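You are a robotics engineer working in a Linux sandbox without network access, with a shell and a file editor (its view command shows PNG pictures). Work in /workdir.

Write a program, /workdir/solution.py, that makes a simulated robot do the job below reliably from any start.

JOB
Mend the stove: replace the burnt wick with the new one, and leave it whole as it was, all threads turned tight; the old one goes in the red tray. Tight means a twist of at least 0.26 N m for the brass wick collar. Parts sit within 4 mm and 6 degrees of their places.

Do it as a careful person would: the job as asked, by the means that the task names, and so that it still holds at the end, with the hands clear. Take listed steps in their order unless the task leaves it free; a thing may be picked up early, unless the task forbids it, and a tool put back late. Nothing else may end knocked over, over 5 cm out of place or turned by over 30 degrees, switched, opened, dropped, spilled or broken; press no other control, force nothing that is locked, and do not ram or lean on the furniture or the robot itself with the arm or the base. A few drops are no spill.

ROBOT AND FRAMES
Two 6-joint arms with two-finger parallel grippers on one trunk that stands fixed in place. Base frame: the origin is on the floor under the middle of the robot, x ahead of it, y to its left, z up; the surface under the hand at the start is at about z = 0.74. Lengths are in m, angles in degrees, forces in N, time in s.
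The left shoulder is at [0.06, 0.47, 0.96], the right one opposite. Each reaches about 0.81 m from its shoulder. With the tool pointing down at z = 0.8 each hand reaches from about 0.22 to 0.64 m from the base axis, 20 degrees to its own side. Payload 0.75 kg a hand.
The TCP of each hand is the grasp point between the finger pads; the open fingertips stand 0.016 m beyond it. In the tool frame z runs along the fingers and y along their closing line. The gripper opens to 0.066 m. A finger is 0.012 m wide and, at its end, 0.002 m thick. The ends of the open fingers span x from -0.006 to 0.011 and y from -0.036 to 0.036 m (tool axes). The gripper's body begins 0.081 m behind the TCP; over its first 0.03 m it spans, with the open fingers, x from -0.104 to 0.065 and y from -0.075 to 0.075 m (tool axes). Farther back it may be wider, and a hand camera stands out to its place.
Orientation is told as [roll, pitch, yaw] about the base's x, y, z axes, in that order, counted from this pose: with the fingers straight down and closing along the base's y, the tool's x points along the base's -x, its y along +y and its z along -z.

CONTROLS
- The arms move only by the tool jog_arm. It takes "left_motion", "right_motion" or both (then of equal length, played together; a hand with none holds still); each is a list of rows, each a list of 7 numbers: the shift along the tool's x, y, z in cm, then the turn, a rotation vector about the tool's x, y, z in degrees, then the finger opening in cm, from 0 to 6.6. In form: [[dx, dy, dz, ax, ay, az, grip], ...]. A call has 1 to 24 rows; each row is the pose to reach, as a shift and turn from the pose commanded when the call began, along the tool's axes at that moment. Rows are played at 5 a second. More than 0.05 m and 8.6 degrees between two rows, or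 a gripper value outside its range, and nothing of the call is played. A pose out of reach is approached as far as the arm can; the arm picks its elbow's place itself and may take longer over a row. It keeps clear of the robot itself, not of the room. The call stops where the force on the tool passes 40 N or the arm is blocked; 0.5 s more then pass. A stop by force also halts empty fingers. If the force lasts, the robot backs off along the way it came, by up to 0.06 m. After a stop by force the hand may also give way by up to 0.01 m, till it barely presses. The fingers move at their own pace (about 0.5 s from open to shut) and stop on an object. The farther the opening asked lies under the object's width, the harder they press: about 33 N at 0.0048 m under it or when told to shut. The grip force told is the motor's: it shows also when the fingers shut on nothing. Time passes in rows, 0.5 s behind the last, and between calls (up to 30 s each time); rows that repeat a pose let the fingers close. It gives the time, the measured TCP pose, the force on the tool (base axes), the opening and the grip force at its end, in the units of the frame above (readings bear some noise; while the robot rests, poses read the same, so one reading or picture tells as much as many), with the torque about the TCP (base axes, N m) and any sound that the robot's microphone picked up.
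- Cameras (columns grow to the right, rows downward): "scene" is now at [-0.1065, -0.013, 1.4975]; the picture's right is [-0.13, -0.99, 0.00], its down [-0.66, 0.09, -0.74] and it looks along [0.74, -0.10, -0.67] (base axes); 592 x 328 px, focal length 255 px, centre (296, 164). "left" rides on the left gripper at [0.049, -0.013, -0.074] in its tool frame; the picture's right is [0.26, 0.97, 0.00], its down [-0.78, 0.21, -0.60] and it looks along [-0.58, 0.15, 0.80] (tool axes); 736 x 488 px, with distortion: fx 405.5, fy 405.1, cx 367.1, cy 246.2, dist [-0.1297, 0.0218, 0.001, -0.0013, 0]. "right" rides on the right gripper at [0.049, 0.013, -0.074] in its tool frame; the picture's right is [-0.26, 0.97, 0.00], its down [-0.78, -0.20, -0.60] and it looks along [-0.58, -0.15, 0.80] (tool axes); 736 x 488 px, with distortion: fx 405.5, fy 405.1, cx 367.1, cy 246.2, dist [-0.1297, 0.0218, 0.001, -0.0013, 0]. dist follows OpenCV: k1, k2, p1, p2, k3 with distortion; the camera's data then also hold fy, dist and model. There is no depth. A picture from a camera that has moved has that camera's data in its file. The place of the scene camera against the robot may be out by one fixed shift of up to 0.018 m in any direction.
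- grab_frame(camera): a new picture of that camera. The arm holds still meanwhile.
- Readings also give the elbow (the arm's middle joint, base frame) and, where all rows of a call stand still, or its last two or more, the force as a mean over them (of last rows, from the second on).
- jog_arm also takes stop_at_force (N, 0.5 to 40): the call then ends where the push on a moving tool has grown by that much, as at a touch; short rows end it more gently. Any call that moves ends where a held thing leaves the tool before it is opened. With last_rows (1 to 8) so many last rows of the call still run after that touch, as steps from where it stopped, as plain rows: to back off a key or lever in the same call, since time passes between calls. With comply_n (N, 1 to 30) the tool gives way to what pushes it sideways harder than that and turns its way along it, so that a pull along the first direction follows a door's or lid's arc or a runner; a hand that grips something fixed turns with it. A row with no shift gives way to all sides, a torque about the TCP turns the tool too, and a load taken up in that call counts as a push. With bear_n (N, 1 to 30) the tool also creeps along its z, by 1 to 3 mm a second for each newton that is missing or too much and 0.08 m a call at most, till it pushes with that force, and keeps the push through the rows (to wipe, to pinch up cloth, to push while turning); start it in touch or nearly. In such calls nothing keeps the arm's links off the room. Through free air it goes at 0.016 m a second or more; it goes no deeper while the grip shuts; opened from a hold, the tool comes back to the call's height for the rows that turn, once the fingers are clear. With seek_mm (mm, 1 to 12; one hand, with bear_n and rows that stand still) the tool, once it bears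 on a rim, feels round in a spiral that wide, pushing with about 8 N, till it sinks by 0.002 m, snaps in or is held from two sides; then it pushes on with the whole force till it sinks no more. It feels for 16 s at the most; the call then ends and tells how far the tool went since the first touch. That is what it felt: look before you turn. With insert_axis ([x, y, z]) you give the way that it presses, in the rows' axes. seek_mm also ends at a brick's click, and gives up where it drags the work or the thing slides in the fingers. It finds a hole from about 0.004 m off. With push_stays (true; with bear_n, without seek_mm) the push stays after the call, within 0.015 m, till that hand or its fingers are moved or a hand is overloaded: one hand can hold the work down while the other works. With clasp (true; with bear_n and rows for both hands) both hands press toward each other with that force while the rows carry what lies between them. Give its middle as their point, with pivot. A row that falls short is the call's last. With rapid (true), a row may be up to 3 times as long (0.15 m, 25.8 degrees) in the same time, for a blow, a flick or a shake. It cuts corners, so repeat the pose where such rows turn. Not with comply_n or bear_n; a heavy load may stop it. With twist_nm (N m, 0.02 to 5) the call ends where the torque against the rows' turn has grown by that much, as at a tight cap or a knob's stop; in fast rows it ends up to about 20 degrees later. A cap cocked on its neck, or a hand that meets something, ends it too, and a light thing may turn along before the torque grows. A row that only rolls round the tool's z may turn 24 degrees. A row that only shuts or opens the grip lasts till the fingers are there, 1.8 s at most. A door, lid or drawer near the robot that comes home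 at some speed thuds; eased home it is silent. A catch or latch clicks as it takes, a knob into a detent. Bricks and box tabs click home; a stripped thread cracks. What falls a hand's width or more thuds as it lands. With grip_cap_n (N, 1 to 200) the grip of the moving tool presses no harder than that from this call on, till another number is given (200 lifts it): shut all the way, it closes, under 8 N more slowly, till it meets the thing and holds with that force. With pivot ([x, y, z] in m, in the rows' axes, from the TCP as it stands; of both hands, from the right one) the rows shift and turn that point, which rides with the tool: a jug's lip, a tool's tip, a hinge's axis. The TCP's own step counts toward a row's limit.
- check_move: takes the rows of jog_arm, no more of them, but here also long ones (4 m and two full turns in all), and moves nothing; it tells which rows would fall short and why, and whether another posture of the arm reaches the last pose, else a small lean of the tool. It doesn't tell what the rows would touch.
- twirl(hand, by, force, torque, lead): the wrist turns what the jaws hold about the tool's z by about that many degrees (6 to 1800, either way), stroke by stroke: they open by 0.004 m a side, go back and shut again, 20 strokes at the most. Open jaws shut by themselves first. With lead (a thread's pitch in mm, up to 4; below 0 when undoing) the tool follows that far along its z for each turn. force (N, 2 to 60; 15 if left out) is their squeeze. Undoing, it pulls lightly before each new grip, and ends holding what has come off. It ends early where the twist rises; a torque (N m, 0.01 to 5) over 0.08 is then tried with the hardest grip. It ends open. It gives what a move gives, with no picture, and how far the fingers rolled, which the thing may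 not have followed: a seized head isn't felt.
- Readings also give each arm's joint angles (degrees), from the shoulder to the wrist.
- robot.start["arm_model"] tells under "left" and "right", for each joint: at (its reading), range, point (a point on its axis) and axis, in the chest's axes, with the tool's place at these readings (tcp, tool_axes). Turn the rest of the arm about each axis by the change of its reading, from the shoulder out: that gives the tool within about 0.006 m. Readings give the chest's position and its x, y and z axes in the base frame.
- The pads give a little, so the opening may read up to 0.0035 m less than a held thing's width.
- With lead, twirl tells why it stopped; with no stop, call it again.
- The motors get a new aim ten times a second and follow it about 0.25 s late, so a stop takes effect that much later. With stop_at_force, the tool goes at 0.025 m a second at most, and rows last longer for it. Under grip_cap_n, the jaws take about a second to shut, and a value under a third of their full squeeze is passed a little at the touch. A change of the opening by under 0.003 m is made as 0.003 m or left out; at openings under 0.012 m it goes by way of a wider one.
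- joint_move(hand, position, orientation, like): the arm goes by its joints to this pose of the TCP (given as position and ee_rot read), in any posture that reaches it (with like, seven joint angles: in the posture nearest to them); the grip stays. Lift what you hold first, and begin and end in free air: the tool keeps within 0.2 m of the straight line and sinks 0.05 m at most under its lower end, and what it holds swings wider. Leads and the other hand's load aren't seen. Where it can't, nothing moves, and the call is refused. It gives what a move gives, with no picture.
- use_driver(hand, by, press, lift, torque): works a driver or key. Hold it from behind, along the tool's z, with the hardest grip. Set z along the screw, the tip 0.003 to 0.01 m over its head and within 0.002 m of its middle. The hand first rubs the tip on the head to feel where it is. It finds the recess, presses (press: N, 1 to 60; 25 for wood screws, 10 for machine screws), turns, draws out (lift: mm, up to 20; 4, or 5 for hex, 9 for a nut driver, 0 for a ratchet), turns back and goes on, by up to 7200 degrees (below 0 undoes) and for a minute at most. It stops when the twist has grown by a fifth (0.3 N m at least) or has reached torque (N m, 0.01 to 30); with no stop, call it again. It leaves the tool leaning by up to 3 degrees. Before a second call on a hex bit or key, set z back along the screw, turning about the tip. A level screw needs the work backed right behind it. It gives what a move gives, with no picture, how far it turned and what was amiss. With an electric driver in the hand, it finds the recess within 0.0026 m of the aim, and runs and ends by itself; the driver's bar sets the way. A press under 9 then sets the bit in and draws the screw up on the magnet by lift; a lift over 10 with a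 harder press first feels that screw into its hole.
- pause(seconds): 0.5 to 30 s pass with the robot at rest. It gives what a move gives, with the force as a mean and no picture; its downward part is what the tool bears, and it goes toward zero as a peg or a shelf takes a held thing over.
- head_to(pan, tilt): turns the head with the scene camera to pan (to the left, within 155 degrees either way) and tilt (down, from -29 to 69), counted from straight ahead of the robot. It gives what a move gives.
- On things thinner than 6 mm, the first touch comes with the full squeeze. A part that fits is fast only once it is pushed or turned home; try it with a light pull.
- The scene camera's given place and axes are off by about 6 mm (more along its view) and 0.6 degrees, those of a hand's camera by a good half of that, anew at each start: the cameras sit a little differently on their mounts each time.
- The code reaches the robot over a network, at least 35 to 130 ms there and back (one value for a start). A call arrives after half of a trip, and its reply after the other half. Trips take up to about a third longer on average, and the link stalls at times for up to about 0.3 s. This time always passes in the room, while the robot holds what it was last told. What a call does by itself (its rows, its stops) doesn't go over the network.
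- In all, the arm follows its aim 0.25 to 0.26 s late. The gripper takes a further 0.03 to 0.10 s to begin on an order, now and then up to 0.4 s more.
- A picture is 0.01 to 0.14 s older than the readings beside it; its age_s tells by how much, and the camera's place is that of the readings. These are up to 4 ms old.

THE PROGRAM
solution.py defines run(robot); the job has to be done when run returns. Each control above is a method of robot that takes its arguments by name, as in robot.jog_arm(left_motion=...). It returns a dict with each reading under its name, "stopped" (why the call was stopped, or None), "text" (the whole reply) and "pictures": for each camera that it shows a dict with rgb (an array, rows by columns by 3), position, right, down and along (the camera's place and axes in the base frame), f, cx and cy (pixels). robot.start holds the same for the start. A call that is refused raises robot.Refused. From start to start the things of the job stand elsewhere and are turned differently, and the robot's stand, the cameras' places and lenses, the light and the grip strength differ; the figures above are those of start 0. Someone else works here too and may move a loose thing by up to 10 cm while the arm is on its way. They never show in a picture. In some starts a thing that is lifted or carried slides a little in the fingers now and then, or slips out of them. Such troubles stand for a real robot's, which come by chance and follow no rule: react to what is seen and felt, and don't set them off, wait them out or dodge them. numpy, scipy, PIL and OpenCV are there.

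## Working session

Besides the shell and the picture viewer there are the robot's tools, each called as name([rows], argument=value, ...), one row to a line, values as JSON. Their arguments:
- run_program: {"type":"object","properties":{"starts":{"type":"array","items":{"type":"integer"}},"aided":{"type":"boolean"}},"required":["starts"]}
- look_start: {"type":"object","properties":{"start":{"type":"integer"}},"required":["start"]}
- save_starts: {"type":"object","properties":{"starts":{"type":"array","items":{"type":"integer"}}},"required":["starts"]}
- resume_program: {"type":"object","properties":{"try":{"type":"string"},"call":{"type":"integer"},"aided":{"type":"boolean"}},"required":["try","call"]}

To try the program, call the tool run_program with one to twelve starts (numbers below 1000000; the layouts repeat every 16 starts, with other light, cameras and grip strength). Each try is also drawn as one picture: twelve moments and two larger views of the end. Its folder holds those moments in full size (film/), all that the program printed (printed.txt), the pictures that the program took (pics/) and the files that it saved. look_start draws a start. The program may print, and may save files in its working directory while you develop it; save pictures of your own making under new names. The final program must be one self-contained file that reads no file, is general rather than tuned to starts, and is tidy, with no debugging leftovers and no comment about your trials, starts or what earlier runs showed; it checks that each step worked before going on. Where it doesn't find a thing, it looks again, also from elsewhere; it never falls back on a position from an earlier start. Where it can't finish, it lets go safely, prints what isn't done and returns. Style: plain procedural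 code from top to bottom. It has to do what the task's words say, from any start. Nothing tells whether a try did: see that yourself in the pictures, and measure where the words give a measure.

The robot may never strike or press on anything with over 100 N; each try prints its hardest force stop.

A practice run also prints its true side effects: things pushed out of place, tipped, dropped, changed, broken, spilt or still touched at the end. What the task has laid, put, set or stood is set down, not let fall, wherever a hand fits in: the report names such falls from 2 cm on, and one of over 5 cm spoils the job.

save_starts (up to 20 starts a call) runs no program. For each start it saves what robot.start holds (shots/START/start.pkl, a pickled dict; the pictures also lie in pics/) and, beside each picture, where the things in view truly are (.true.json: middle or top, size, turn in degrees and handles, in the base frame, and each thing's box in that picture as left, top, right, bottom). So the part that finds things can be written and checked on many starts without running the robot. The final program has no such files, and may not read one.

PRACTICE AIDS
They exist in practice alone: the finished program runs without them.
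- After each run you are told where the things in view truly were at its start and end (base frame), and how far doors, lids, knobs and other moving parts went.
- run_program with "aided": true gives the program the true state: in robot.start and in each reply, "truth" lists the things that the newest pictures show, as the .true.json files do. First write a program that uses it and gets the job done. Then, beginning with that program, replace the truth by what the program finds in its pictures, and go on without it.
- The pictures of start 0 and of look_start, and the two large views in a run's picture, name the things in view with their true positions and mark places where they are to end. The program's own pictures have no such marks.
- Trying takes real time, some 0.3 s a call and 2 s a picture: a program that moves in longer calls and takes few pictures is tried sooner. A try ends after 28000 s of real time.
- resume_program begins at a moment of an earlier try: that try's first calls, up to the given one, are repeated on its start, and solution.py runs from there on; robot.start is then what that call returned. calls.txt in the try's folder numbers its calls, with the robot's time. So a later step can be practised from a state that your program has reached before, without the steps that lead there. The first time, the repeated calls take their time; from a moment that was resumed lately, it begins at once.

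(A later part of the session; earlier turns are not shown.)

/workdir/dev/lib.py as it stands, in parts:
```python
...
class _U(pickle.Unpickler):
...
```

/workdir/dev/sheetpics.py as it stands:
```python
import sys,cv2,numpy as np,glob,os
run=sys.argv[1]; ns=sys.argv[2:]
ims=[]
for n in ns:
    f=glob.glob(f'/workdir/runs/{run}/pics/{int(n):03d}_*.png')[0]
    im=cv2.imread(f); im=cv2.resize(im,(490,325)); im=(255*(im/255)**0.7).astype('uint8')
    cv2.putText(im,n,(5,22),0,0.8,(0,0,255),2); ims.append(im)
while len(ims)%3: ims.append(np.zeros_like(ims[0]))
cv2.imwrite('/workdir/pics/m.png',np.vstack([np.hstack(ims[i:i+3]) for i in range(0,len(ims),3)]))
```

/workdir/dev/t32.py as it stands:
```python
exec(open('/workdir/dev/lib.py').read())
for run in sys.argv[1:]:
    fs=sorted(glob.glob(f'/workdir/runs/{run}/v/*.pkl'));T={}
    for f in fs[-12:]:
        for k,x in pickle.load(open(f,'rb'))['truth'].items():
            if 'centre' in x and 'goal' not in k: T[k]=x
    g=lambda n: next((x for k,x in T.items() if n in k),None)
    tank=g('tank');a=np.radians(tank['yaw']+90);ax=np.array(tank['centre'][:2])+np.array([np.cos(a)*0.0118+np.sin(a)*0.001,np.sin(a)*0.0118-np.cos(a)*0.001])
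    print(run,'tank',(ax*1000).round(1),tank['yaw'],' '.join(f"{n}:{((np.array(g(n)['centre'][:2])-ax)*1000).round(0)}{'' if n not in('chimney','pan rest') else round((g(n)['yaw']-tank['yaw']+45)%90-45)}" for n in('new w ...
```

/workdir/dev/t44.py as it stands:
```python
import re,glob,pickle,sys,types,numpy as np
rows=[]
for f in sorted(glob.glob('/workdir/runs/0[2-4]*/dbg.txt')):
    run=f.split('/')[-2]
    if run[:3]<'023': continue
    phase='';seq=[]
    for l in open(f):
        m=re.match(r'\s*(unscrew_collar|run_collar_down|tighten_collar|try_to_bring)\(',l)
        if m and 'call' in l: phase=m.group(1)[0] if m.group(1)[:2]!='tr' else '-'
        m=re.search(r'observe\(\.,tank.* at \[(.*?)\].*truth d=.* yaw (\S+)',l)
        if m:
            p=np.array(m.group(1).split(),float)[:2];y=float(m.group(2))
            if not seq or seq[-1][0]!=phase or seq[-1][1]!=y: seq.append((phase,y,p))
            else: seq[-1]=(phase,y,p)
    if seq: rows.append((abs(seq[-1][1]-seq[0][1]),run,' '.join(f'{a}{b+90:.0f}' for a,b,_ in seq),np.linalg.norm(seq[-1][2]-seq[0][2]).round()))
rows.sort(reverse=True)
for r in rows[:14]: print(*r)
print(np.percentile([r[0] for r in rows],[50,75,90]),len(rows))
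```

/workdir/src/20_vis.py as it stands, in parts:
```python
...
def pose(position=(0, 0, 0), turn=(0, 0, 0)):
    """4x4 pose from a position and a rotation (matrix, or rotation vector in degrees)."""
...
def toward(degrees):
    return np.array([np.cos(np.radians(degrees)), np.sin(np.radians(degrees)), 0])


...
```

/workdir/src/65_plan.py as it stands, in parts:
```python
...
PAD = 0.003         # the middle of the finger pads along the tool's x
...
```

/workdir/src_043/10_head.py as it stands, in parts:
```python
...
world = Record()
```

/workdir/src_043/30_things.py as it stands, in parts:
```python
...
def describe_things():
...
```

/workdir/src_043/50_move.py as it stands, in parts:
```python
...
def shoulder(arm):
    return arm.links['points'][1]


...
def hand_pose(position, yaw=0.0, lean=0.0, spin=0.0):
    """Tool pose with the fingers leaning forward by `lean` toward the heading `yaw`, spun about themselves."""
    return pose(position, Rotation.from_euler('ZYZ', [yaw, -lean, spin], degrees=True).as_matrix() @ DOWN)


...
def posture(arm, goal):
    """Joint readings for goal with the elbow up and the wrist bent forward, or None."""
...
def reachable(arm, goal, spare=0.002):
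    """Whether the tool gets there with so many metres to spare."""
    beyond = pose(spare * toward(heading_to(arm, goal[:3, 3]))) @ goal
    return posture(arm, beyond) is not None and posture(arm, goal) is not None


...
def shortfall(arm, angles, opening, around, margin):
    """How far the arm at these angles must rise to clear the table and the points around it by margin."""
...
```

```bash
cd /workdir; export OMP_NUM_THREADS=1; for s in 72 70 66 64 202 203; do echo == $s; grep -h "measure_turn\|^OFF\|FORCED\|nudge(\|!!" runs/045_start$s/dbg.txt | cut -c1-235; done; python dev/t32.py 045_start72 045_start70 045_start66 045_start64 045_start202 045_start203; python dev/t44.py | head -5
```

```text
== 72
    measure_turn(left,chimney) -> yaw -23.1 tank -90.0 truth -23.0/[0.395, 0.698, 0.794] -90.0/[0.538, 0.301, 0.799]
    !! grasp(left,wick collar,hold,.) the wick collar is not where it should be
measure_turn(left,tank) -> yaw -95.4 tank -95.4 truth -23.0/[0.395, 0.698, 0.794] -95.0/[0.534, 0.299, 0.799]
    measure_turn(left,chimney) -> yaw -95.9 tank -95.3 truth -96.0/[0.547, 0.296, 0.85] -95.0/[0.534, 0.299, 0.799]
OFF [ 1.  -0.7  0. ] [('tank', np.float64(-95.3), '-95.0/[0.534, 0.299, 0.799]'), ('chimney', np.float64(-96.7), '-96.0/[0.547, 0.296, 0.85]'), ('top plate', np.float64(-95.9), '-94.0/[0.546, 0.296, 0.902]')]
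OFF [ 0.5 -0.3  0. ] [('top plate', np.float64(-95.9), '-94.0/[0.546, 0.296, 0.902]'), ('pan rest', np.float64(-95.4), '-95.0/[0.547, 0.296, 0.913]')]
== 70
    measure_turn(left,chimney) -> yaw -29.3 tank -89.3 truth -30.0/[0.397, 0.599, 0.794] -90.0/[0.539, 0.201, 0.799]
measure_turn(left,tank) -> yaw -90.1 tank -90.1 truth -30.0/[0.397, 0.599, 0.794] -90.0/[0.538, 0.201, 0.799]
    measure_turn(left,chimney) -> yaw -90.4 tank -89.8 truth -91.0/[0.549, 0.2, 0.85] -90.0/[0.538, 0.201, 0.799]
OFF [-1.2 -1.   0. ] [('tank', np.float64(-89.7), '-90.0/[0.538, 0.201, 0.799]'), ('chimney', np.float64(-90.7), '-91.0/[0.549, 0.199, 0.85]'), ('top plate', np.float64(-89.6), '-90.0/[0.548, 0.199, 0.902]')]
OFF [-1.2  0.8  0. ] [('top plate', np.float64(-89.6), '-90.0/[0.548, 0.199, 0.902]'), ('pan rest', np.float64(-90.4), '-91.0/[0.547, 0.2, 0.913]')]
== 66
    !! travel(left,.) the pan rest slipped out of the fingers
    measure_turn(left,chimney) -> yaw -22.3 tank -89.5 truth -22.0/[0.401, 0.65, 0.794] -90.0/[0.539, 0.251, 0.799]
measure_turn(left,tank) -> yaw -90.5 tank -90.5 truth -22.0/[0.401, 0.65, 0.794] -91.0/[0.538, 0.251, 0.799]
    measure_turn(left,chimney) -> yaw -88.9 tank -90.4 truth -89.0/[0.55, 0.251, 0.85] -91.0/[0.538, 0.251, 0.799]
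OFF [-1.5  1.6  0. ] [('tank', np.float64(-90.4), '-91.0/[0.538, 0.251, 0.799]'), ('chimney', np.float64(-88.9), '-89.0/[0.549, 0.251, 0.85]'), ('top plate', np.float64(-89.6), '-91.0/[0.548, 0.252, 0.902]')]
OFF [-0.4 -0.2  0. ] [('top plate', np.float64(-89.6), '-91.0/[0.548, 0.252, 0.902]'), ('pan rest', np.float64(-89.7), '-90.0/[0.547, 0.251, 0.913]')]
== 64
    measure_turn(left,chimney) -> yaw -33.8 tank -89.0 truth -34.0/[0.401, 0.55, 0.794] None
    !! move(left,.,.,{'step': 0.007}) the burner cone slipped out of the fingers
measure_turn(left,tank) -> yaw -90.6 tank -90.6 truth -34.0/[0.401, 0.55, 0.794] -91.0/[0.535, 0.153, 0.799]
    measure_turn(left,chimney) -> yaw -90.2 tank -90.6 truth -90.0/[0.547, 0.151, 0.85] -91.0/[0.535, 0.153, 0.799]
OFF [ 1.8 -0.2  0. ] [('tank', np.float64(-90.4), '-91.0/[0.535, 0.153, 0.799]'), ('chimney', np.float64(-90.1), '-90.0/[0.547, 0.151, 0.85]'), ('top plate', np.float64(-89.7), '-89.0/[0.548, 0.151, 0.902]')]
OFF [ 1.2 -1.3  0. ] [('top plate', np.float64(-89.7), '-89.0/[0.548, 0.151, 0.902]'), ('pan rest', np.float64(-89.8), '-90.0/[0.549, 0.15, 0.913]')]
  nudge(pan rest,.) [call 501 t 1039 real 1520]
OFF [0.6 0.8 0. ] [('tank', np.float64(-90.5), '-91.0/[0.535, 0.153, 0.799]'), ('chimney', np.float64(-90.3), '-90.0/[0.547, 0.151, 0.85]'), ('top plate', np.float64(-90.2), '-89.0/[0.547, 0.152, 0.902]')]
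OFF [-0.   0.1  0. ] [('top plate', np.float64(-90.2), '-89.0/[0.547, 0.152, 0.902]'), ('pan rest', np.float64(-90.2), '-90.0/[0.547, 0.152, 0.913]')]
== 202
    measure_turn(left,chimney) -> yaw -23.6 tank -88.9 truth -25.0/[0.398, 0.651, 0.794] -90.0/[0.539, 0.251, 0.799]
      !! move(left,.,.,{'step': 0.007}) the wick collar slipped out of the fingers
    !! roll(left,302.1027,{'step': 15}) the wick collar slipped out of the fingers
measure_turn(left,tank) -> yaw -79.5 tank -79.5 truth -25.0/[0.398, 0.651, 0.794] -81.0/[0.53, 0.241, 0.799]
FORCED spin
FORCED skip
    !! travel(left,.) the pan rest slipped out of the fingers
OFF [1.2 0.5 0. ] [('tank', np.float64(-79.6), '-81.0/[0.53, 0.241, 0.799]'), ('chimney', np.float64(-65.2), '-66.0/[0.542, 0.242, 0.85]'), ('top plate', np.float64(-64.8), '-69.0/[0.543, 0.242, 0.902]')]
OFF [-0.5 -0.5  0. ] [('top plate', np.float64(-64.8), '-69.0/[0.543, 0.242, 0.902]'), ('pan rest', np.float64(-64.8), '-66.0/[0.542, 0.242, 0.913]')]
  nudge(pan rest,.) [call 477 t 994 real 1499]
OFF [1.5 0.1 0. ] [('tank', np.float64(-79.5), '-81.0/[0.53, 0.241, 0.799]'), ('chimney', np.float64(-65.3), '-66.0/[0.542, 0.242, 0.85]'), ('top plate', np.float64(-64.6), '-69.0/[0.542, 0.242, 0.902]')]
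OFF [-1.  -0.5  0. ] [('top plate', np.float64(-64.6), '-69.0/[0.542, 0.242, 0.902]'), ('pan rest', np.float64(-79.5), '-80.0/[0.541, 0.242, 0.913]')]
    measure_turn(left,chimney) -> yaw -76.3 tank -79.5 truth -77.0/[0.541, 0.243, 0.85] -81.0/[0.53, 0.241, 0.799]
OFF [0.5 2.  0. ] [('tank', np.float64(-79.6), '-81.0/[0.53, 0.241, 0.799]'), ('chimney', np.float64(-76.3), '-77.0/[0.541, 0.243, 0.85]'), ('top plate', np.float64(-77.8), '-82.0/[0.541, 0.244, 0.902]')]
OFF [-0.8 -0.4  0. ] [('top plate', np.float64(-77.8), '-82.0/[0.541, 0.244, 0.902]'), ('pan rest', np.float64(-77.5), '-79.0/[0.541, 0.244, 0.913]')]
== 203
    measure_turn(left,chimney) -> yaw -28.8 tank -89.3 truth -29.0/[0.404, 0.601, 0.794] -90.0/[0.538, 0.201, 0.799]
measure_turn(left,tank) -> yaw -94.9 tank -94.9 truth -29.0/[0.404, 0.601, 0.794] -95.0/[0.533, 0.199, 0.799]
FORCED spin
    measure_turn(left,chimney) -> yaw 85.9 tank -94.7 truth 86.0/[0.544, 0.199, 0.85] -95.0/[0.533, 0.199, 0.799]
    measure_turn(left,chimney) -> yaw -246.4 tank -94.0 truth 113.0/[0.369, 0.397, 0.794] -95.0/[0.533, 0.199, 0.799]
    measure_turn(left,chimney) -> yaw -95.0 tank -94.6 truth -96.0/[0.546, 0.198, 0.85] -95.0/[0.533, 0.199, 0.799]
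OFF [1.3 1.1 0. ] [('tank', np.float64(-94.6), '-95.0/[0.533, 0.199, 0.799]'), ('chimney', np.float64(-95.0), '-96.0/[0.546, 0.198, 0.85]'), ('top plate', np.float64(-93.1), '-94.0/[0.546, 0.198, 0.902]')]
OFF [-0.6 -0.6  0. ] [('top plate', np.float64(-93.1), '-94.0/[0.546, 0.198, 0.902]'), ('pan rest', np.float64(-93.5), '-94.0/[0.546, 0.197, 0.913]')]
045_start72 tank [545.7 297. ] -95.0 new wick:[-1.  0.] spreader:[0. 1.] cone:[ 1. -1.] chimney:[ 1. -1.]-1 top plate:[ 0. -1.] pan rest:[ 1. -1.]0
045_start70 tank [549.8 200. ] -90.0 new wick:[-1.  0.] spreader:[-1.  0.] cone:[-2. -1.] chimney:[-1. -1.]-1 top plate:[-2. -1.] pan rest:[-3.  0.]-1
045_start66 tank [549.8 249.8] -91.0 new wick:[-1.  0.] spreader:[0. 0.] cone:[-1.  1.] chimney:[-1.  1.]2 top plate:[-2.  2.] pan rest:[-3.  1.]1
045_start64 tank [546.8 151.8] -91.0 new wick:[-1.  0.] spreader:[-1.  0.] cone:[0. 1.] chimney:[ 0. -1.]1 top plate:[0. 0.] pan rest:[0. 0.]1
045_start202 tank [541.8 241.9] -81.0 new wick:[ 0. -1.] spreader:[0. 1.] cone:[-1.  1.] chimney:[-1.  1.]4 top plate:[-1.  2.] pan rest:[-1.  2.]2
045_start203 tank [544.7 197. ] -95.0 new wick:[-1.  0.] spreader:[ 0. -1.] cone:[1. 0.] chimney:[1. 1.]-1 top plate:[1. 1.] pan rest:[1. 0.]1
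9.0 045_start202 -0 u0 u11 -11 r11 r10 r9 t9 -9 11.0
8.0 026_start29 -0 u0 u-1 --1 r-1 r-2 r-4 r-6 t-8 --8 9.0
7.0 026_start102 -0 u0 -0 r0 r-1 r-3 r-4 t-7 --7 6.0
7.0 023_start11 0 u0 u-1 r-1 r-5 t-7 8.0
6.0 039_start30 -0 u0 -0 r0 r-1 r-4 t-6 --6 8.0
```

```bash
cd /workdir; cat src/*.py > solution.py; python dev/lint.py solution.py; awk 'length>120' solution.py | wc -l; grep -n "open(\|pickle\|truth\|DBG" solution.py; cp solution.py dev/final_046.py; diff dev/final_043.py solution.py
```

```text
unused top ['run']
attrs never read set()
0
87a88,92
> def turn_between(frame, other):
>     """Degrees by which other is turned about frame's own axis."""
>     return bearing((inv(frame) @ other)[:, 0])
> 
> 
1030,1031c1035,1036
< def best_yaw(view, solids, frame, period):
<     """Turns a frame about its own axis till the handles, knobs and bars among the solids match best."""
---
> def best_yaw(view, solids, frame, period, others):
>     """Fits the round ones among solids, then turns them all till their handles, knobs and bars match best."""
1032a1038,1040
>     for _ in range(2):
>         frame = locate(view, plain, frame, freedoms(frame, 0.003, (1.2, 1.2, 0)), others)['frame']
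>     others = others + moved(frame, plain)
1035c1043
<         points, normals, steps = visible_edges(view, *seen_from(view, spun(frame, yaw), odd, moved(frame, plain)))
---
>         points, normals, steps = visible_edges(view, *seen_from(view, spun(frame, yaw), odd, others))
1099,1100c1107,1111
<     result = locate(view, [s for s in solids if is_round(s) or not first], frame, wide, others, tries=6)
<     frame = best_yaw(view, solids, result['frame'], 360) if first else result['frame']
---
>     shown, sight = [solid for solid in solids if is_round(solid) or not first], view['pose'][:3, 2]
>     fits = [locate(view, shown, pose(depth * sight) @ frame, wide, others, tries=6)
>             for depth in ((0, -0.02, 0.02, -0.04, 0.04) if first else (0,))]
>     frame = max(fits, key=lambda result: result['share'])['frame']
>     frame = best_yaw(view, solids, frame, 360, others) if first else frame
1309c1320
<             result['frame'] = best_yaw(view, solids, result['frame'], thing.period)
---
>             result['frame'] = best_yaw(view, solids, result['frame'], thing.period, model.others)
1457c1468
<     turn = bearing((inv(place_on(part, part.guide)) @ part.frame)[:, 0])
---
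>     turn = turn_between(place_on(part, part.guide), part.frame)
1646,1653c1657,1667
< def measure_turn(arm, part):
<     """Finds from a distance, where handles and knobs show, how a part and the tank under it are turned."""
<     view = look_at(arm, middle_of(part), 0.27, lean=15)
<     for thing in (part, part.on) if part.on else (part,):
<         frame = best_yaw(view, thing.solids, thing.frame, part.period) if thing is part else thing.frame
<         result = locate(view, thing.solids, frame, freedoms(frame, 0.002, (0.7, 0.7, 3)), surroundings([thing]))
<         if result['share'] > SEEN:
<             thing.frame = spun(thing.frame, bearing((inv(thing.frame) @ result['frame'])[:, 0]))
---
> def measure_turn(arm, top):
>     """Finds from a distance, where handles and knobs show, how a thing and the tank under it are turned."""
>     view = look_at(arm, middle_of(top), 0.27, lean=15)
>     for thing in (top, top.on) if top.on else (top,):
>         others = surroundings([thing])
>         frame = best_yaw(view, thing.solids, thing.frame, thing.period, others)
>         result = locate(view, thing.solids, frame, freedoms(frame, 0.002, (0.7, 0.7, 3)), others)
>         if result['share'] < SEEN:
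>             lose(root(thing), fallen=False)
>             raise Trouble(f'the {thing.name} is not where it was')
>         thing.frame = spun(thing.frame, turn_between(thing.frame, result['frame']))
1932,1933c1946,1947
< def off_axis(part, under, lean):
<     """How far a fitted part stands off the axis of one below it, seen from a distance; notes how both are turned."""
---
> def off_axis(things, lean):
>     """How far the last of these fitted things stands off the first one's axis; notes how each of them is turned."""
1935,1937c1949,1952
<     for thing in (under, part):
<         frame = raised(flat_on_table(thing), thing.seat)
<         frame = best_yaw(view, thing.solids, frame, 30) if thing.period else frame
---
>     for thing in things:
>         frame, others = raised(flat_on_table(thing), thing.seat), surroundings([thing])
>         if thing.period:
>             frame = spun(frame, turn_between(frame, best_yaw(view, thing.solids, frame, thing.period, others)))
1939c1954
<         result = locate(view, thing.solids, frame, free, surroundings([thing]))
---
>         result = locate(view, thing.solids, frame, free, others)
1943c1958
<         shift_pile(thing, spun(thing.frame, bearing((inv(thing.frame) @ result['frame'])[:, 0])))
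---
>         thing.frame = spun(thing.frame, turn_between(thing.frame, result['frame']))
1945c1960
<     return np.r_[places[1] - places[0], 0]
---
>     return np.r_[places[-1] - places[0], 0]
1965c1980
<             off = off_axis(part.guide, world.tank, 20) + off_axis(part, part.guide, -5)
---
>             off = off_axis((world.tank, world.chimney, part.guide), 20) + off_axis((part.guide, part), -5)
2096c2111,2112
<             return tighten_collar(arm, run_collar_down(arm))
---
>             tighten_collar(arm, run_collar_down(arm))
>             return measure_turn(arm, world.tank)
2117a2134,2151
> def put_together():
>     """Fits the covers; the upper ones come off again if the chimney has not stayed turned as it was on the tank."""
>     w = world
>     bring(w.spreader, w.tank)
>     fit_over(w.cone, w.spreader)
>     for _ in range(3):
>         fit_over(w.chimney, w.cone)
>         fit_over(w.plate, w.chimney)
>         fit_over(w.rest, w.plate)
>         true_up(w.rest)
>         if abs(stray_turn(w.chimney)) < 5:
>             return
>         print('Trying again: the chimney has turned on the tank.')
>         bring(w.rest)
>         bring(w.plate)
>     raise GiveUp('the chimney could not be turned as it was')
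> 
> 
2131,2135c2165
<     bring(w.spreader, w.tank)
<     for under, part in zip(w.covers, w.covers[1:]):
<         fit_over(part, under)
<     to_do.pop(0)
<     true_up(w.rest)
---
>     put_together()
2162c2192
<              'screwing the collar tight', 'putting the stove together', 'centring its top']
---
>              'screwing the collar tight', 'putting the stove together']
```

run_program(starts=[74,75,76,77,80,81,82,83,84,85,86,87])

```text
start 74: the program ran to its end; ended at 1030 s after 462 calls; force stops 0; side effects: none; picture: runs/046_start74/film.png
truly, at the start (base frame, m): new wick middle [0.398, -0.048, 0.763], turned 166.0 degrees; burner cone middle [0.55, 0.25, 0.844], turned -90.0 degrees; stove chimney middle [0.55, 0.25, 0.85], turned -90.0 degrees; stove top plate middle [0.55, 0.25, 0.902], turned -90.0 degrees; iron pan rest middle [0.55, 0.25, 0.913], turned -90.0 degrees; stove scrap top [0.527, -0.009, 0.744], turned -120.0 degrees; paraffin stove tank middle [0.539, 0.251, 0.799], turned -90.0 degrees; red tray middle [0.527, -0.009, 0.755], turned -120.0 degrees
truly, at the end (base frame, m): flame spreader middle [0.551, 0.251, 0.86], turned 21.0 degrees; burner cone middle [0.549, 0.25, 0.844], turned -89.0 degrees; stove chimney middle [0.549, 0.251, 0.85], turned -91.0 degrees; stove top plate middle [0.55, 0.251, 0.902], turned -92.0 degrees; iron pan rest middle [0.55, 0.249, 0.913], turned -91.0 degrees; burnt wick middle [0.518, -0.004, 0.767], turned -113.0 degrees; stove scrap top [0.528, -0.01, 0.744], turned -120.0 degrees; paraffin stove tank middle [0.539, 0.252, 0.799], turned -91.0 degrees
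Trying again: the pan rest slipped out of the fingers.
Trying again: the flame spreader slipped out of the fingers.
Trying again: the pan rest slipped out of the fingers.
The stove is mended.

start 75: the program ran to its end; ended at 1027 s after 478 calls; force stops 0; side effects: none; picture: runs/046_start75/film.png
truly, at the start (base frame, m): new wick middle [0.413, -0.036, 0.763], turned -50.0 degrees; flame spreader middle [0.55, 0.2, 0.86], turned -90.0 degrees; burner cone middle [0.55, 0.2, 0.844], turned -90.0 degrees; stove chimney middle [0.55, 0.2, 0.85], turned -90.0 degrees; stove top plate middle [0.55, 0.2, 0.902], turned -90.0 degrees; iron pan rest middle [0.55, 0.2, 0.913], turned -90.0 degrees; stove scrap top [0.583, -0.153, 0.744], turned -79.0 degrees; red tray middle [0.583, -0.153, 0.755], turned -79.0 degrees; paraffin stove tank middle [0.538, 0.201, 0.799], turned -90.0 degrees
truly, at the end (base frame, m): flame spreader middle [0.55, 0.2, 0.86], turned -91.0 degrees; burner cone middle [0.55, 0.201, 0.844], turned -90.0 degrees; stove chimney middle [0.549, 0.2, 0.85], turned -91.0 degrees; stove top plate middle [0.55, 0.2, 0.902], turned -89.0 degrees; iron pan rest middle [0.549, 0.201, 0.913], turned -90.0 degrees; burnt wick middle [0.579, -0.151, 0.767], turned -145.0 degrees; stove scrap top [0.583, -0.152, 0.744], turned -79.0 degrees; paraffin stove tank middle [0.538, 0.201, 0.799], turned -91.0 degrees
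Trying again: the red tray is not where it was.
The stove is mended.

start 76: the program ran to its end; ended at 1065 s after 523 calls; force stops 0; side effects: none; picture: runs/046_start76/film.png
truly, at the start (base frame, m): new wick middle [0.529, -0.108, 0.763], turned -30.0 degrees; flame spreader middle [0.55, 0.15, 0.86], turned -90.0 degrees; burner cone middle [0.55, 0.15, 0.844], turned -90.0 degrees; stove chimney middle [0.55, 0.15, 0.85], turned -90.0 degrees; stove top plate middle [0.55, 0.15, 0.902], turned -90.0 degrees; iron pan rest middle [0.55, 0.15, 0.913], turned -90.0 degrees; stove scrap top [0.373, -0.14, 0.744], turned 45.0 degrees; red tray middle [0.373, -0.14, 0.755], turned 45.0 degrees; paraffin stove tank middle [0.539, 0.151, 0.799], turned -90.0 degrees
truly, at the end (base frame, m): flame spreader middle [0.55, 0.15, 0.86], turned -90.0 degrees; burner cone middle [0.549, 0.151, 0.844], turned -89.0 degrees; stove chimney middle [0.548, 0.151, 0.85], turned -90.0 degrees; stove top plate middle [0.548, 0.152, 0.902], turned -89.0 degrees; iron pan rest middle [0.549, 0.152, 0.913], turned -91.0 degrees; burnt wick middle [0.373, -0.141, 0.767], turned -110.0 degrees; stove scrap top [0.373, -0.14, 0.744], turned 45.0 degrees
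Trying again: the chimney is not where it was.
The stove is mended.

start 77: the program ran to its end; ended at 910 s after 443 calls; force stops 0; side effects: none; picture: runs/046_start77/film.png
truly, at the start (base frame, m): new wick middle [0.582, 0.095, 0.763], turned 59.0 degrees; burner cone middle [0.55, 0.25, 0.844], turned -90.0 degrees; stove chimney middle [0.55, 0.25, 0.85], turned -90.0 degrees; stove top plate middle [0.55, 0.25, 0.902], turned -90.0 degrees; iron pan rest middle [0.55, 0.25, 0.913], turned -90.0 degrees; stove scrap top [0.377, 0.055, 0.744], turned -91.0 degrees; red tray middle [0.377, 0.055, 0.755], turned -91.0 degrees; paraffin stove tank middle [0.539, 0.251, 0.799], turned -90.0 degrees
truly, at the end (base frame, m): flame spreader middle [0.547, 0.247, 0.86], turned -95.0 degrees; burner cone middle [0.547, 0.247, 0.844], turned -94.0 degrees; stove chimney middle [0.545, 0.248, 0.85], turned -94.0 degrees; stove top plate middle [0.546, 0.247, 0.902], turned -96.0 degrees; iron pan rest middle [0.548, 0.246, 0.913], turned -95.0 degrees; burnt wick middle [0.379, 0.051, 0.767], turned -120.0 degrees; stove scrap top [0.378, 0.054, 0.744], turned -91.0 degrees; paraffin stove tank middle [0.535, 0.249, 0.799], turned -95.0 degrees
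The stove is mended.

start 80: the program ran to its end; ended at 1109 s after 514 calls; force stops 0; side effects: none; picture: runs/046_start80/film.png
truly, at the start (base frame, m): new wick middle [0.382, 0.047, 0.763], turned -6.0 degrees; flame spreader middle [0.55, 0.15, 0.86], turned -90.0 degrees; stove chimney middle [0.55, 0.15, 0.85], turned -90.0 degrees; stove top plate middle [0.55, 0.15, 0.902], turned -90.0 degrees; iron pan rest middle [0.55, 0.15, 0.913], turned -90.0 degrees; stove scrap top [0.544, -0.225, 0.744], turned -123.0 degrees; red tray middle [0.544, -0.225, 0.755], turned -123.0 degrees; paraffin stove tank middle [0.538, 0.151, 0.799], turned -90.0 degrees
truly, at the end (base frame, m): flame spreader middle [0.546, 0.151, 0.86], turned -96.0 degrees; burner cone middle [0.548, 0.152, 0.844], turned -92.0 degrees; stove chimney middle [0.548, 0.152, 0.85], turned -92.0 degrees; stove top plate middle [0.549, 0.153, 0.902], turned -90.0 degrees; iron pan rest middle [0.548, 0.153, 0.913], turned -90.0 degrees; burnt wick middle [0.545, -0.226, 0.767], turned -159.0 degrees; stove scrap top [0.545, -0.224, 0.744], turned -123.0 degrees; red tray middle [0.545, -0.224, 0.755], turned -123.0 degrees
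Trying again: the chimney slipped out of the fingers.
Trying again: the chimney slipped out of the fingers.
The stove is mended.

start 81: the program ran to its end; ended at 890 s after 440 calls; force stops 0; side effects: none; picture: runs/046_start81/film.png
truly, at the start (base frame, m): new wick middle [0.537, 0.062, 0.763], turned 105.0 degrees; flame spreader middle [0.55, 0.25, 0.86], turned -90.0 degrees; burner cone middle [0.55, 0.25, 0.844], turned -90.0 degrees; stove chimney middle [0.55, 0.25, 0.85], turned -90.0 degrees; stove top plate middle [0.55, 0.25, 0.902], turned -90.0 degrees; iron pan rest middle [0.55, 0.25, 0.913], turned -90.0 degrees; stove scrap top [0.359, -0.046, 0.744], turned -51.0 degrees; red tray middle [0.359, -0.046, 0.755], turned -51.0 degrees; paraffin stove tank middle [0.539, 0.251, 0.799], turned -90.0 degrees
truly, at the end (base frame, m): flame spreader middle [0.546, 0.251, 0.86], turned -102.0 degrees; burner cone middle [0.547, 0.252, 0.844], turned -103.0 degrees; stove chimney middle [0.547, 0.251, 0.85], turned -102.0 degrees; stove top plate middle [0.548, 0.251, 0.902], turned -104.0 degrees; iron pan rest middle [0.548, 0.251, 0.913], turned -102.0 degrees; burnt wick middle [0.363, -0.051, 0.767], turned -136.0 degrees; stove scrap top [0.36, -0.048, 0.744], turned -51.0 degrees; paraffin stove tank middle [0.536, 0.254, 0.799], turned -103.0 degrees
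The stove is mended.

start 82: the program ran to its end; ended at 862 s after 421 calls; force stops 0; side effects: none; picture: runs/046_start82/film.png
truly, at the start (base frame, m): new wick middle [0.328, 0.069, 0.763], turned 120.0 degrees; burner cone middle [0.55, 0.25, 0.844], turned -90.0 degrees; stove chimney middle [0.55, 0.25, 0.85], turned -90.0 degrees; stove top plate middle [0.55, 0.25, 0.902], turned -90.0 degrees; iron pan rest middle [0.55, 0.25, 0.913], turned -90.0 degrees; stove scrap top [0.533, 0.032, 0.744], turned 96.0 degrees; red tray middle [0.533, 0.032, 0.755], turned 96.0 degrees; paraffin stove tank middle [0.539, 0.251, 0.799], turned -90.0 degrees
truly, at the end (base frame, m): flame spreader middle [0.55, 0.248, 0.86], turned -92.0 degrees; burner cone middle [0.55, 0.249, 0.844], turned -92.0 degrees; stove chimney middle [0.549, 0.248, 0.85], turned -90.0 degrees; stove top plate middle [0.55, 0.25, 0.902], turned -94.0 degrees; iron pan rest middle [0.55, 0.251, 0.913], turned -92.0 degrees; burnt wick middle [0.532, 0.03, 0.767], turned -107.0 degrees; stove scrap top [0.533, 0.032, 0.744], turned 96.0 degrees; paraffin stove tank middle [0.538, 0.251, 0.799], turned -92.0 degrees
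The stove is mended.

start 83: the program ran to its end; ended at 955 s after 468 calls; force stops 0; side effects: none; picture: runs/046_start83/film.png
truly, at the start (base frame, m): new wick middle [0.313, 0.023, 0.763], turned 125.0 degrees; flame spreader middle [0.55, 0.2, 0.86], turned -90.0 degrees; burner cone middle [0.55, 0.2, 0.844], turned -90.0 degrees; stove chimney middle [0.55, 0.2, 0.85], turned -90.0 degrees; stove top plate middle [0.55, 0.2, 0.902], turned -90.0 degrees; iron pan rest middle [0.55, 0.2, 0.913], turned -90.0 degrees; stove scrap top [0.536, -0.007, 0.744], turned -55.0 degrees; red tray middle [0.536, -0.007, 0.755], turned -55.0 degrees; paraffin stove tank middle [0.539, 0.201, 0.799], turned -90.0 degrees
truly, at the end (base frame, m): flame spreader middle [0.551, 0.2, 0.86], turned -90.0 degrees; burner cone middle [0.549, 0.2, 0.844], turned -89.0 degrees; stove chimney middle [0.549, 0.201, 0.85], turned -88.0 degrees; stove top plate middle [0.55, 0.2, 0.902], turned -90.0 degrees; iron pan rest middle [0.551, 0.2, 0.913], turned -89.0 degrees; burnt wick middle [0.536, -0.012, 0.767], turned -105.0 degrees; stove scrap top [0.535, -0.007, 0.744], turned -55.0 degrees
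The stove is mended.

start 84: the program ran to its end; ended at 935 s after 446 calls; force stops 0; side effects: none; picture: runs/046_start84/film.png
truly, at the start (base frame, m): new wick middle [0.459, 0.044, 0.763], turned -76.0 degrees; flame spreader middle [0.55, 0.3, 0.86], turned -90.0 degrees; burner cone middle [0.55, 0.3, 0.844], turned -90.0 degrees; stove chimney middle [0.55, 0.3, 0.85], turned -90.0 degrees; stove top plate middle [0.55, 0.3, 0.902], turned -90.0 degrees; iron pan rest middle [0.55, 0.3, 0.913], turned -90.0 degrees; stove scrap top [0.604, -0.051, 0.744], turned -88.0 degrees; red tray middle [0.604, -0.051, 0.755], turned -88.0 degrees
truly, at the end (base frame, m): flame spreader middle [0.552, 0.3, 0.86], turned -91.0 degrees; burner cone middle [0.551, 0.301, 0.844], turned -92.0 degrees; stove chimney middle [0.55, 0.3, 0.85], turned -89.0 degrees; stove top plate middle [0.55, 0.3, 0.902], turned -90.0 degrees; iron pan rest middle [0.55, 0.3, 0.913], turned -88.0 degrees; burnt wick middle [0.603, -0.05, 0.767], turned -126.0 degrees; stove scrap top [0.604, -0.051, 0.744], turned -88.0 degrees; paraffin stove tank middle [0.539, 0.301, 0.799], turned -90.0 degrees
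The stove is mended.

start 85: the program ran to its end; ended at 854 s after 412 calls; force stops 0; side effects: none; picture: runs/046_start85/film.png
truly, at the start (base frame, m): new wick middle [0.387, 0.224, 0.763], turned 14.0 degrees; flame spreader middle [0.55, 0.3, 0.86], turned -90.0 degrees; burner cone middle [0.55, 0.3, 0.844], turned -90.0 degrees; stove chimney middle [0.55, 0.3, 0.85], turned -90.0 degrees; stove top plate middle [0.55, 0.3, 0.902], turned -90.0 degrees; iron pan rest middle [0.55, 0.3, 0.913], turned -90.0 degrees; stove scrap top [0.547, 0.028, 0.744], turned 112.0 degrees; red tray middle [0.547, 0.028, 0.755], turned 112.0 degrees; paraffin stove tank middle [0.539, 0.301, 0.799], turned -90.0 degrees
truly, at the end (base frame, m): flame spreader middle [0.55, 0.3, 0.86], turned -92.0 degrees; burner cone middle [0.55, 0.301, 0.844], turned -93.0 degrees; stove chimney middle [0.55, 0.3, 0.85], turned -90.0 degrees; stove top plate middle [0.55, 0.3, 0.902], turned -90.0 degrees; iron pan rest middle [0.549, 0.301, 0.913], turned -91.0 degrees; burnt wick middle [0.546, 0.028, 0.767], turned -111.0 degrees; stove scrap top [0.549, 0.027, 0.744], turned 112.0 degrees; paraffin stove tank middle [0.538, 0.301, 0.799], turned -92.0 degrees
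Trying again: the pan rest is not where it should be.
The stove is mended.

start 86: the program ran to its end; ended at 487 s after 217 calls; force stops 0; side effects: none; picture: runs/046_start86/film.png
truly, at the start (base frame, m): new wick middle [0.599, 0.053, 0.763], turned 166.0 degrees; flame spreader middle [0.55, 0.2, 0.86], turned -90.0 degrees; burner cone middle [0.55, 0.2, 0.844], turned -90.0 degrees; stove chimney middle [0.55, 0.2, 0.85], turned -90.0 degrees; stove top plate middle [0.55, 0.2, 0.902], turned -90.0 degrees; iron pan rest middle [0.55, 0.2, 0.913], turned -90.0 degrees; stove scrap top [0.536, -0.078, 0.744], turned -57.0 degrees; red tray middle [0.536, -0.078, 0.755], turned -57.0 degrees
truly, at the end (base frame, m): new wick middle [0.654, -0.018, 0.763], turned 170.0 degrees; flame spreader middle [0.392, 0.288, 0.76], turned -89.0 degrees; burner cone middle [0.463, 0.379, 0.781], turned -74.0 degrees; stove chimney middle [0.399, 0.599, 0.794], turned -28.0 degrees; stove top plate middle [0.617, 0.681, 0.75], turned -39.0 degrees; iron pan rest middle [0.599, 0.469, 0.754], turned -45.0 degrees; brass wick collar middle [0.361, 0.186, 0.765], turned -76.0 degrees; burnt wick middle [0.52, -0.069, 0.767], turned -112.0 degrees; paraffin stove tank middle [0.54, 0.202, 0.799], turned -91.0 degrees
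Trying again: the new wick is not where it should be.
Trying again: the new wick cannot be taken from where it seems to be to its place.
Trying again: the new wick cannot be taken from where it seems to be to its place.
Trying again: the new wick cannot be taken from where it seems to be to its place.
Trying again: the new wick cannot be taken from where it seems to be to its place.
Trying again: the new wick cannot be taken from where it seems to be to its place.
Trying again: the new wick cannot be taken from where it seems to be to its place.
Trying again: the new wick cannot be taken from where it seems to be to its place.
Trying again: the new wick cannot be taken from where it seems to be to its place.
Trying again: the new wick cannot be taken from where it seems to be to its place.
Trying again: the new wick cannot be taken from where it seems to be to its place.
Stopped: the new wick could not be brought to its place.
Not done: fitting the new wick, screwing the collar tight, putting the stove together.

start 87: the program ran to its end; ended at 917 s after 439 calls; force stops 0; side effects: none; picture: runs/046_start87/film.png
truly, at the start (base frame, m): new wick middle [0.387, 0.021, 0.763], turned 65.0 degrees; flame spreader middle [0.55, 0.25, 0.86], turned -90.0 degrees; burner cone middle [0.55, 0.25, 0.844], turned -90.0 degrees; stove chimney middle [0.55, 0.25, 0.85], turned -90.0 degrees; stove top plate middle [0.55, 0.25, 0.902], turned -90.0 degrees; iron pan rest middle [0.55, 0.25, 0.913], turned -90.0 degrees; stove scrap top [0.575, -0.007, 0.744], turned 57.0 degrees; paraffin stove tank middle [0.539, 0.251, 0.799], turned -90.0 degrees; red tray middle [0.575, -0.007, 0.755], turned 57.0 degrees
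truly, at the end (base frame, m): flame spreader middle [0.55, 0.252, 0.86], turned -90.0 degrees; burner cone middle [0.552, 0.253, 0.844], turned -92.0 degrees; stove chimney middle [0.551, 0.253, 0.85], turned -92.0 degrees; stove top plate middle [0.551, 0.253, 0.902], turned -92.0 degrees; iron pan rest middle [0.55, 0.254, 0.913], turned -89.0 degrees; burnt wick middle [0.575, -0.008, 0.767], turned -71.0 degrees; stove scrap top [0.576, -0.007, 0.744], turned 57.0 degrees; paraffin stove tank middle [0.54, 0.253, 0.799], turned -91.0 degrees
The stove is mended.
```

```bash
cd /workdir; export OMP_NUM_THREADS=1 OPENBLAS_NUM_THREADS=1; cat > dev/t49.py <<'E'
exec(open('/workdir/dev/lib.py').read())
import re
def state(run,tag):
    f=sorted(glob.glob(f'/workdir/runs/{run}/s/*{tag}*.pkl'))[0]
    describe_things();fresh={t.name:t for t in world.things}
    vars(world).update(_U(open(f,'rb')).load())
    for t in world.things:
        for k in('top','foot','lying'):
            if hasattr(t,k): setattr(t,k,getattr(fresh[t.name],k))
if __name__=='__main__':
    state('045_start70','try_to_bring_new_wick')
    w=world;print([(a.name,shoulder(a),a.calibrated,a.links['range'].T) for a in w.arms.values()])
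    arm=w.arms['right'];p=w.new_wick
    for lean in (45,52,58,64,70,76,82,90):
        best=None;bestl=None;room=None
        for d in np.arange(0.68,0.82,0.002):
            at=shoulder(arm)*(1,1,0)+d*toward(25)+(0,0,w.table+0.038)
            g=hand_pose(at,25,lean)@pose((-PAD,0,0))
            if reachable(arm,g,0.0): best=d;room=shortfall(arm,posture(arm,g),5.8,np.zeros((1,3)),0);q=posture(arm,g)
        print(lean,best,room and round(room,4),q.round())
E
python dev/t49.py
```

```text
[('left', array([0.06  , 0.4699, 0.9601]), True, array([[-175., -104.,    2., -175., -105., -175.],
       [ 175.,   70.,  178.,  175.,  126.,  175.]])), ('right', array([ 0.0598, -0.4701,  0.9601]), False, array([[-175., -104.,    2., -175., -105., -175.],
       [ 175.,   70.,  178.,  175.,  126.,  175.]]))]
45 0.7160000000000001 -0.0236 [25. 65. 46.  0. 24. -0.]
52 0.7260000000000001 -0.0245 [25. 66. 49.  0. 13. -0.]
58 None None [25. 66. 49.  0. 13. -0.]
64 None None [25. 66. 49.  0. 13. -0.]
70 None None [25. 66. 49.  0. 13. -0.]
76 None None [25. 66. 49.  0. 13. -0.]
82 None None [25. 66. 49.  0. 13. -0.]
90 None None [25. 66. 49.  0. 13. -0.]
```

```bash
cd /workdir; ls runs/046_start86/pics | grep png | tail -22 | tr '\n' ' '; python dev/sheetpics.py 046_start86 $(ls runs/046_start86/pics | grep png | tail -14 | head -6 | cut -c1-3)
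```

```text
206_left.png 212_left.png 214_left.png 217_left.png 219_left.png 221_left.png 223_left.png 225_left.png 228_left.png 230_left.png 232_left.png 234_left.png 236_left.png 239_left.png 241_left.png 243_left.png 245_left.png 247_left.png 250_left.png 252_left.png 254_left.png 256_left.png 
```

View /workdir/pics/m.png

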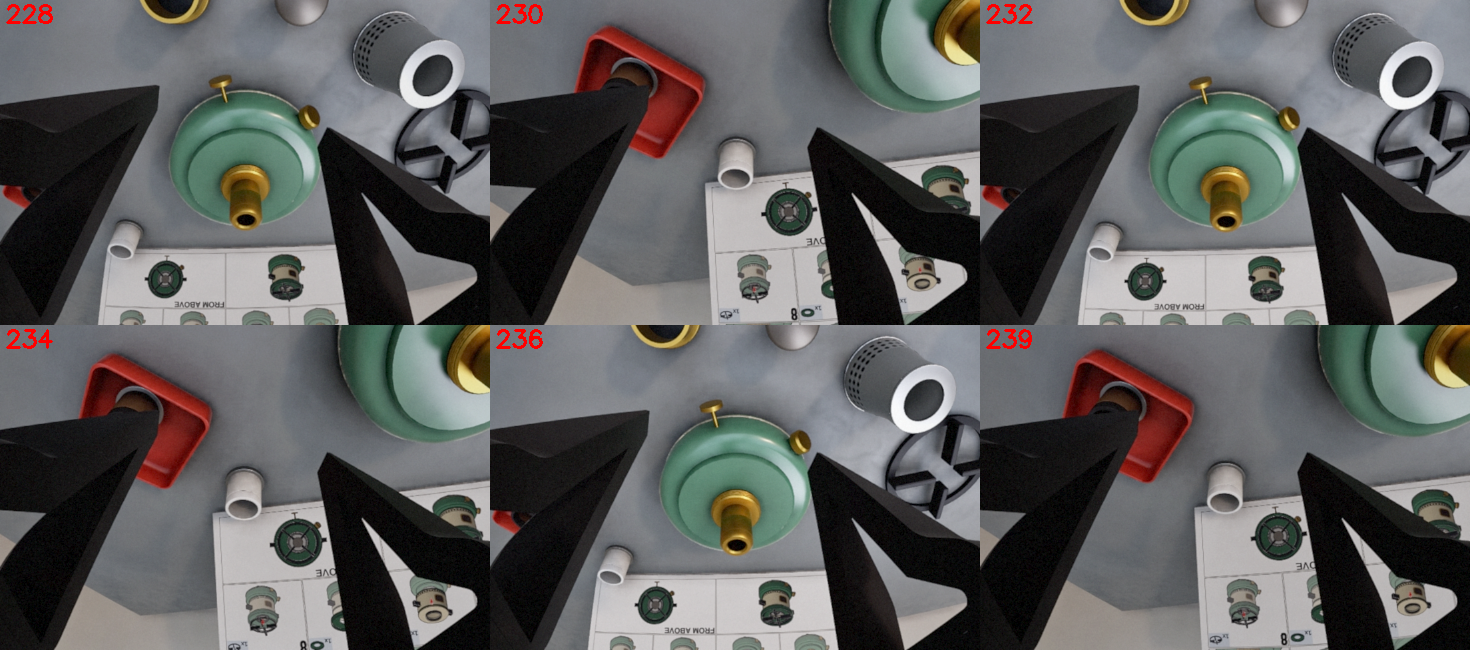

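```bash
cd /workdir && cmp solution.py dev/final_046.py && wc -l src/*.py solution.py && cat dev/t49.py && cat dev/mk.sh && ls tries 2>/dev/null | tail -5; ls
```

```text
    35 src/10_head.py
   334 src/20_vis.py
   169 src/30_things.py
    44 src/40_kin.py
   306 src/50_move.py
   529 src/60_see.py
   212 src/65_plan.py
   360 src/70_carry.py
   210 src/80_job.py
  2199 solution.py
  4398 total
exec(open('/workdir/dev/lib.py').read())
import re
def state(run,tag):
    f=sorted(glob.glob(f'/workdir/runs/{run}/s/*{tag}*.pkl'))[0]
    describe_things();fresh={t.name:t for t in world.things}
    vars(world).update(_U(open(f,'rb')).load())
    for t in world.things:
        for k in('top','foot','lying'):
            if hasattr(t,k): setattr(t,k,getattr(fresh[t.name],k))
if __name__=='__main__':
    state('045_start70','try_to_bring_new_wick')
    w=world;print([(a.name,shoulder(a),a.calibrated,a.links['range'].T) for a in w.arms.values()])
    arm=w.arms['right'];p=w.new_wick
    for lean in (45,52,58,64,70,76,82,90):
        best=None;bestl=None;room=None
        for d in np.arange(0.68,0.82,0.002):
            at=shoulder(arm)*(1,1,0)+d*toward(25)+(0,0,w.table+0.038)
            g=hand_pose(at,25,lean)@pose((-PAD,0,0))
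            if reachable(arm,g,0.0): best=d;room=shortfall(arm,posture(arm,g),5.8,np.zeros((1,3)),0);q=posture(arm,g)
        print(lean,best,room and round(room,4),q.round())
#!/bin/bash
cd /workdir; cat src/*.py dev/dbg2.py "$@" > solution.py
dev
old
pics
runs
shots
solution.py
src
src_023
src_025
src_026
src_031
src_036
src_043
start0
```

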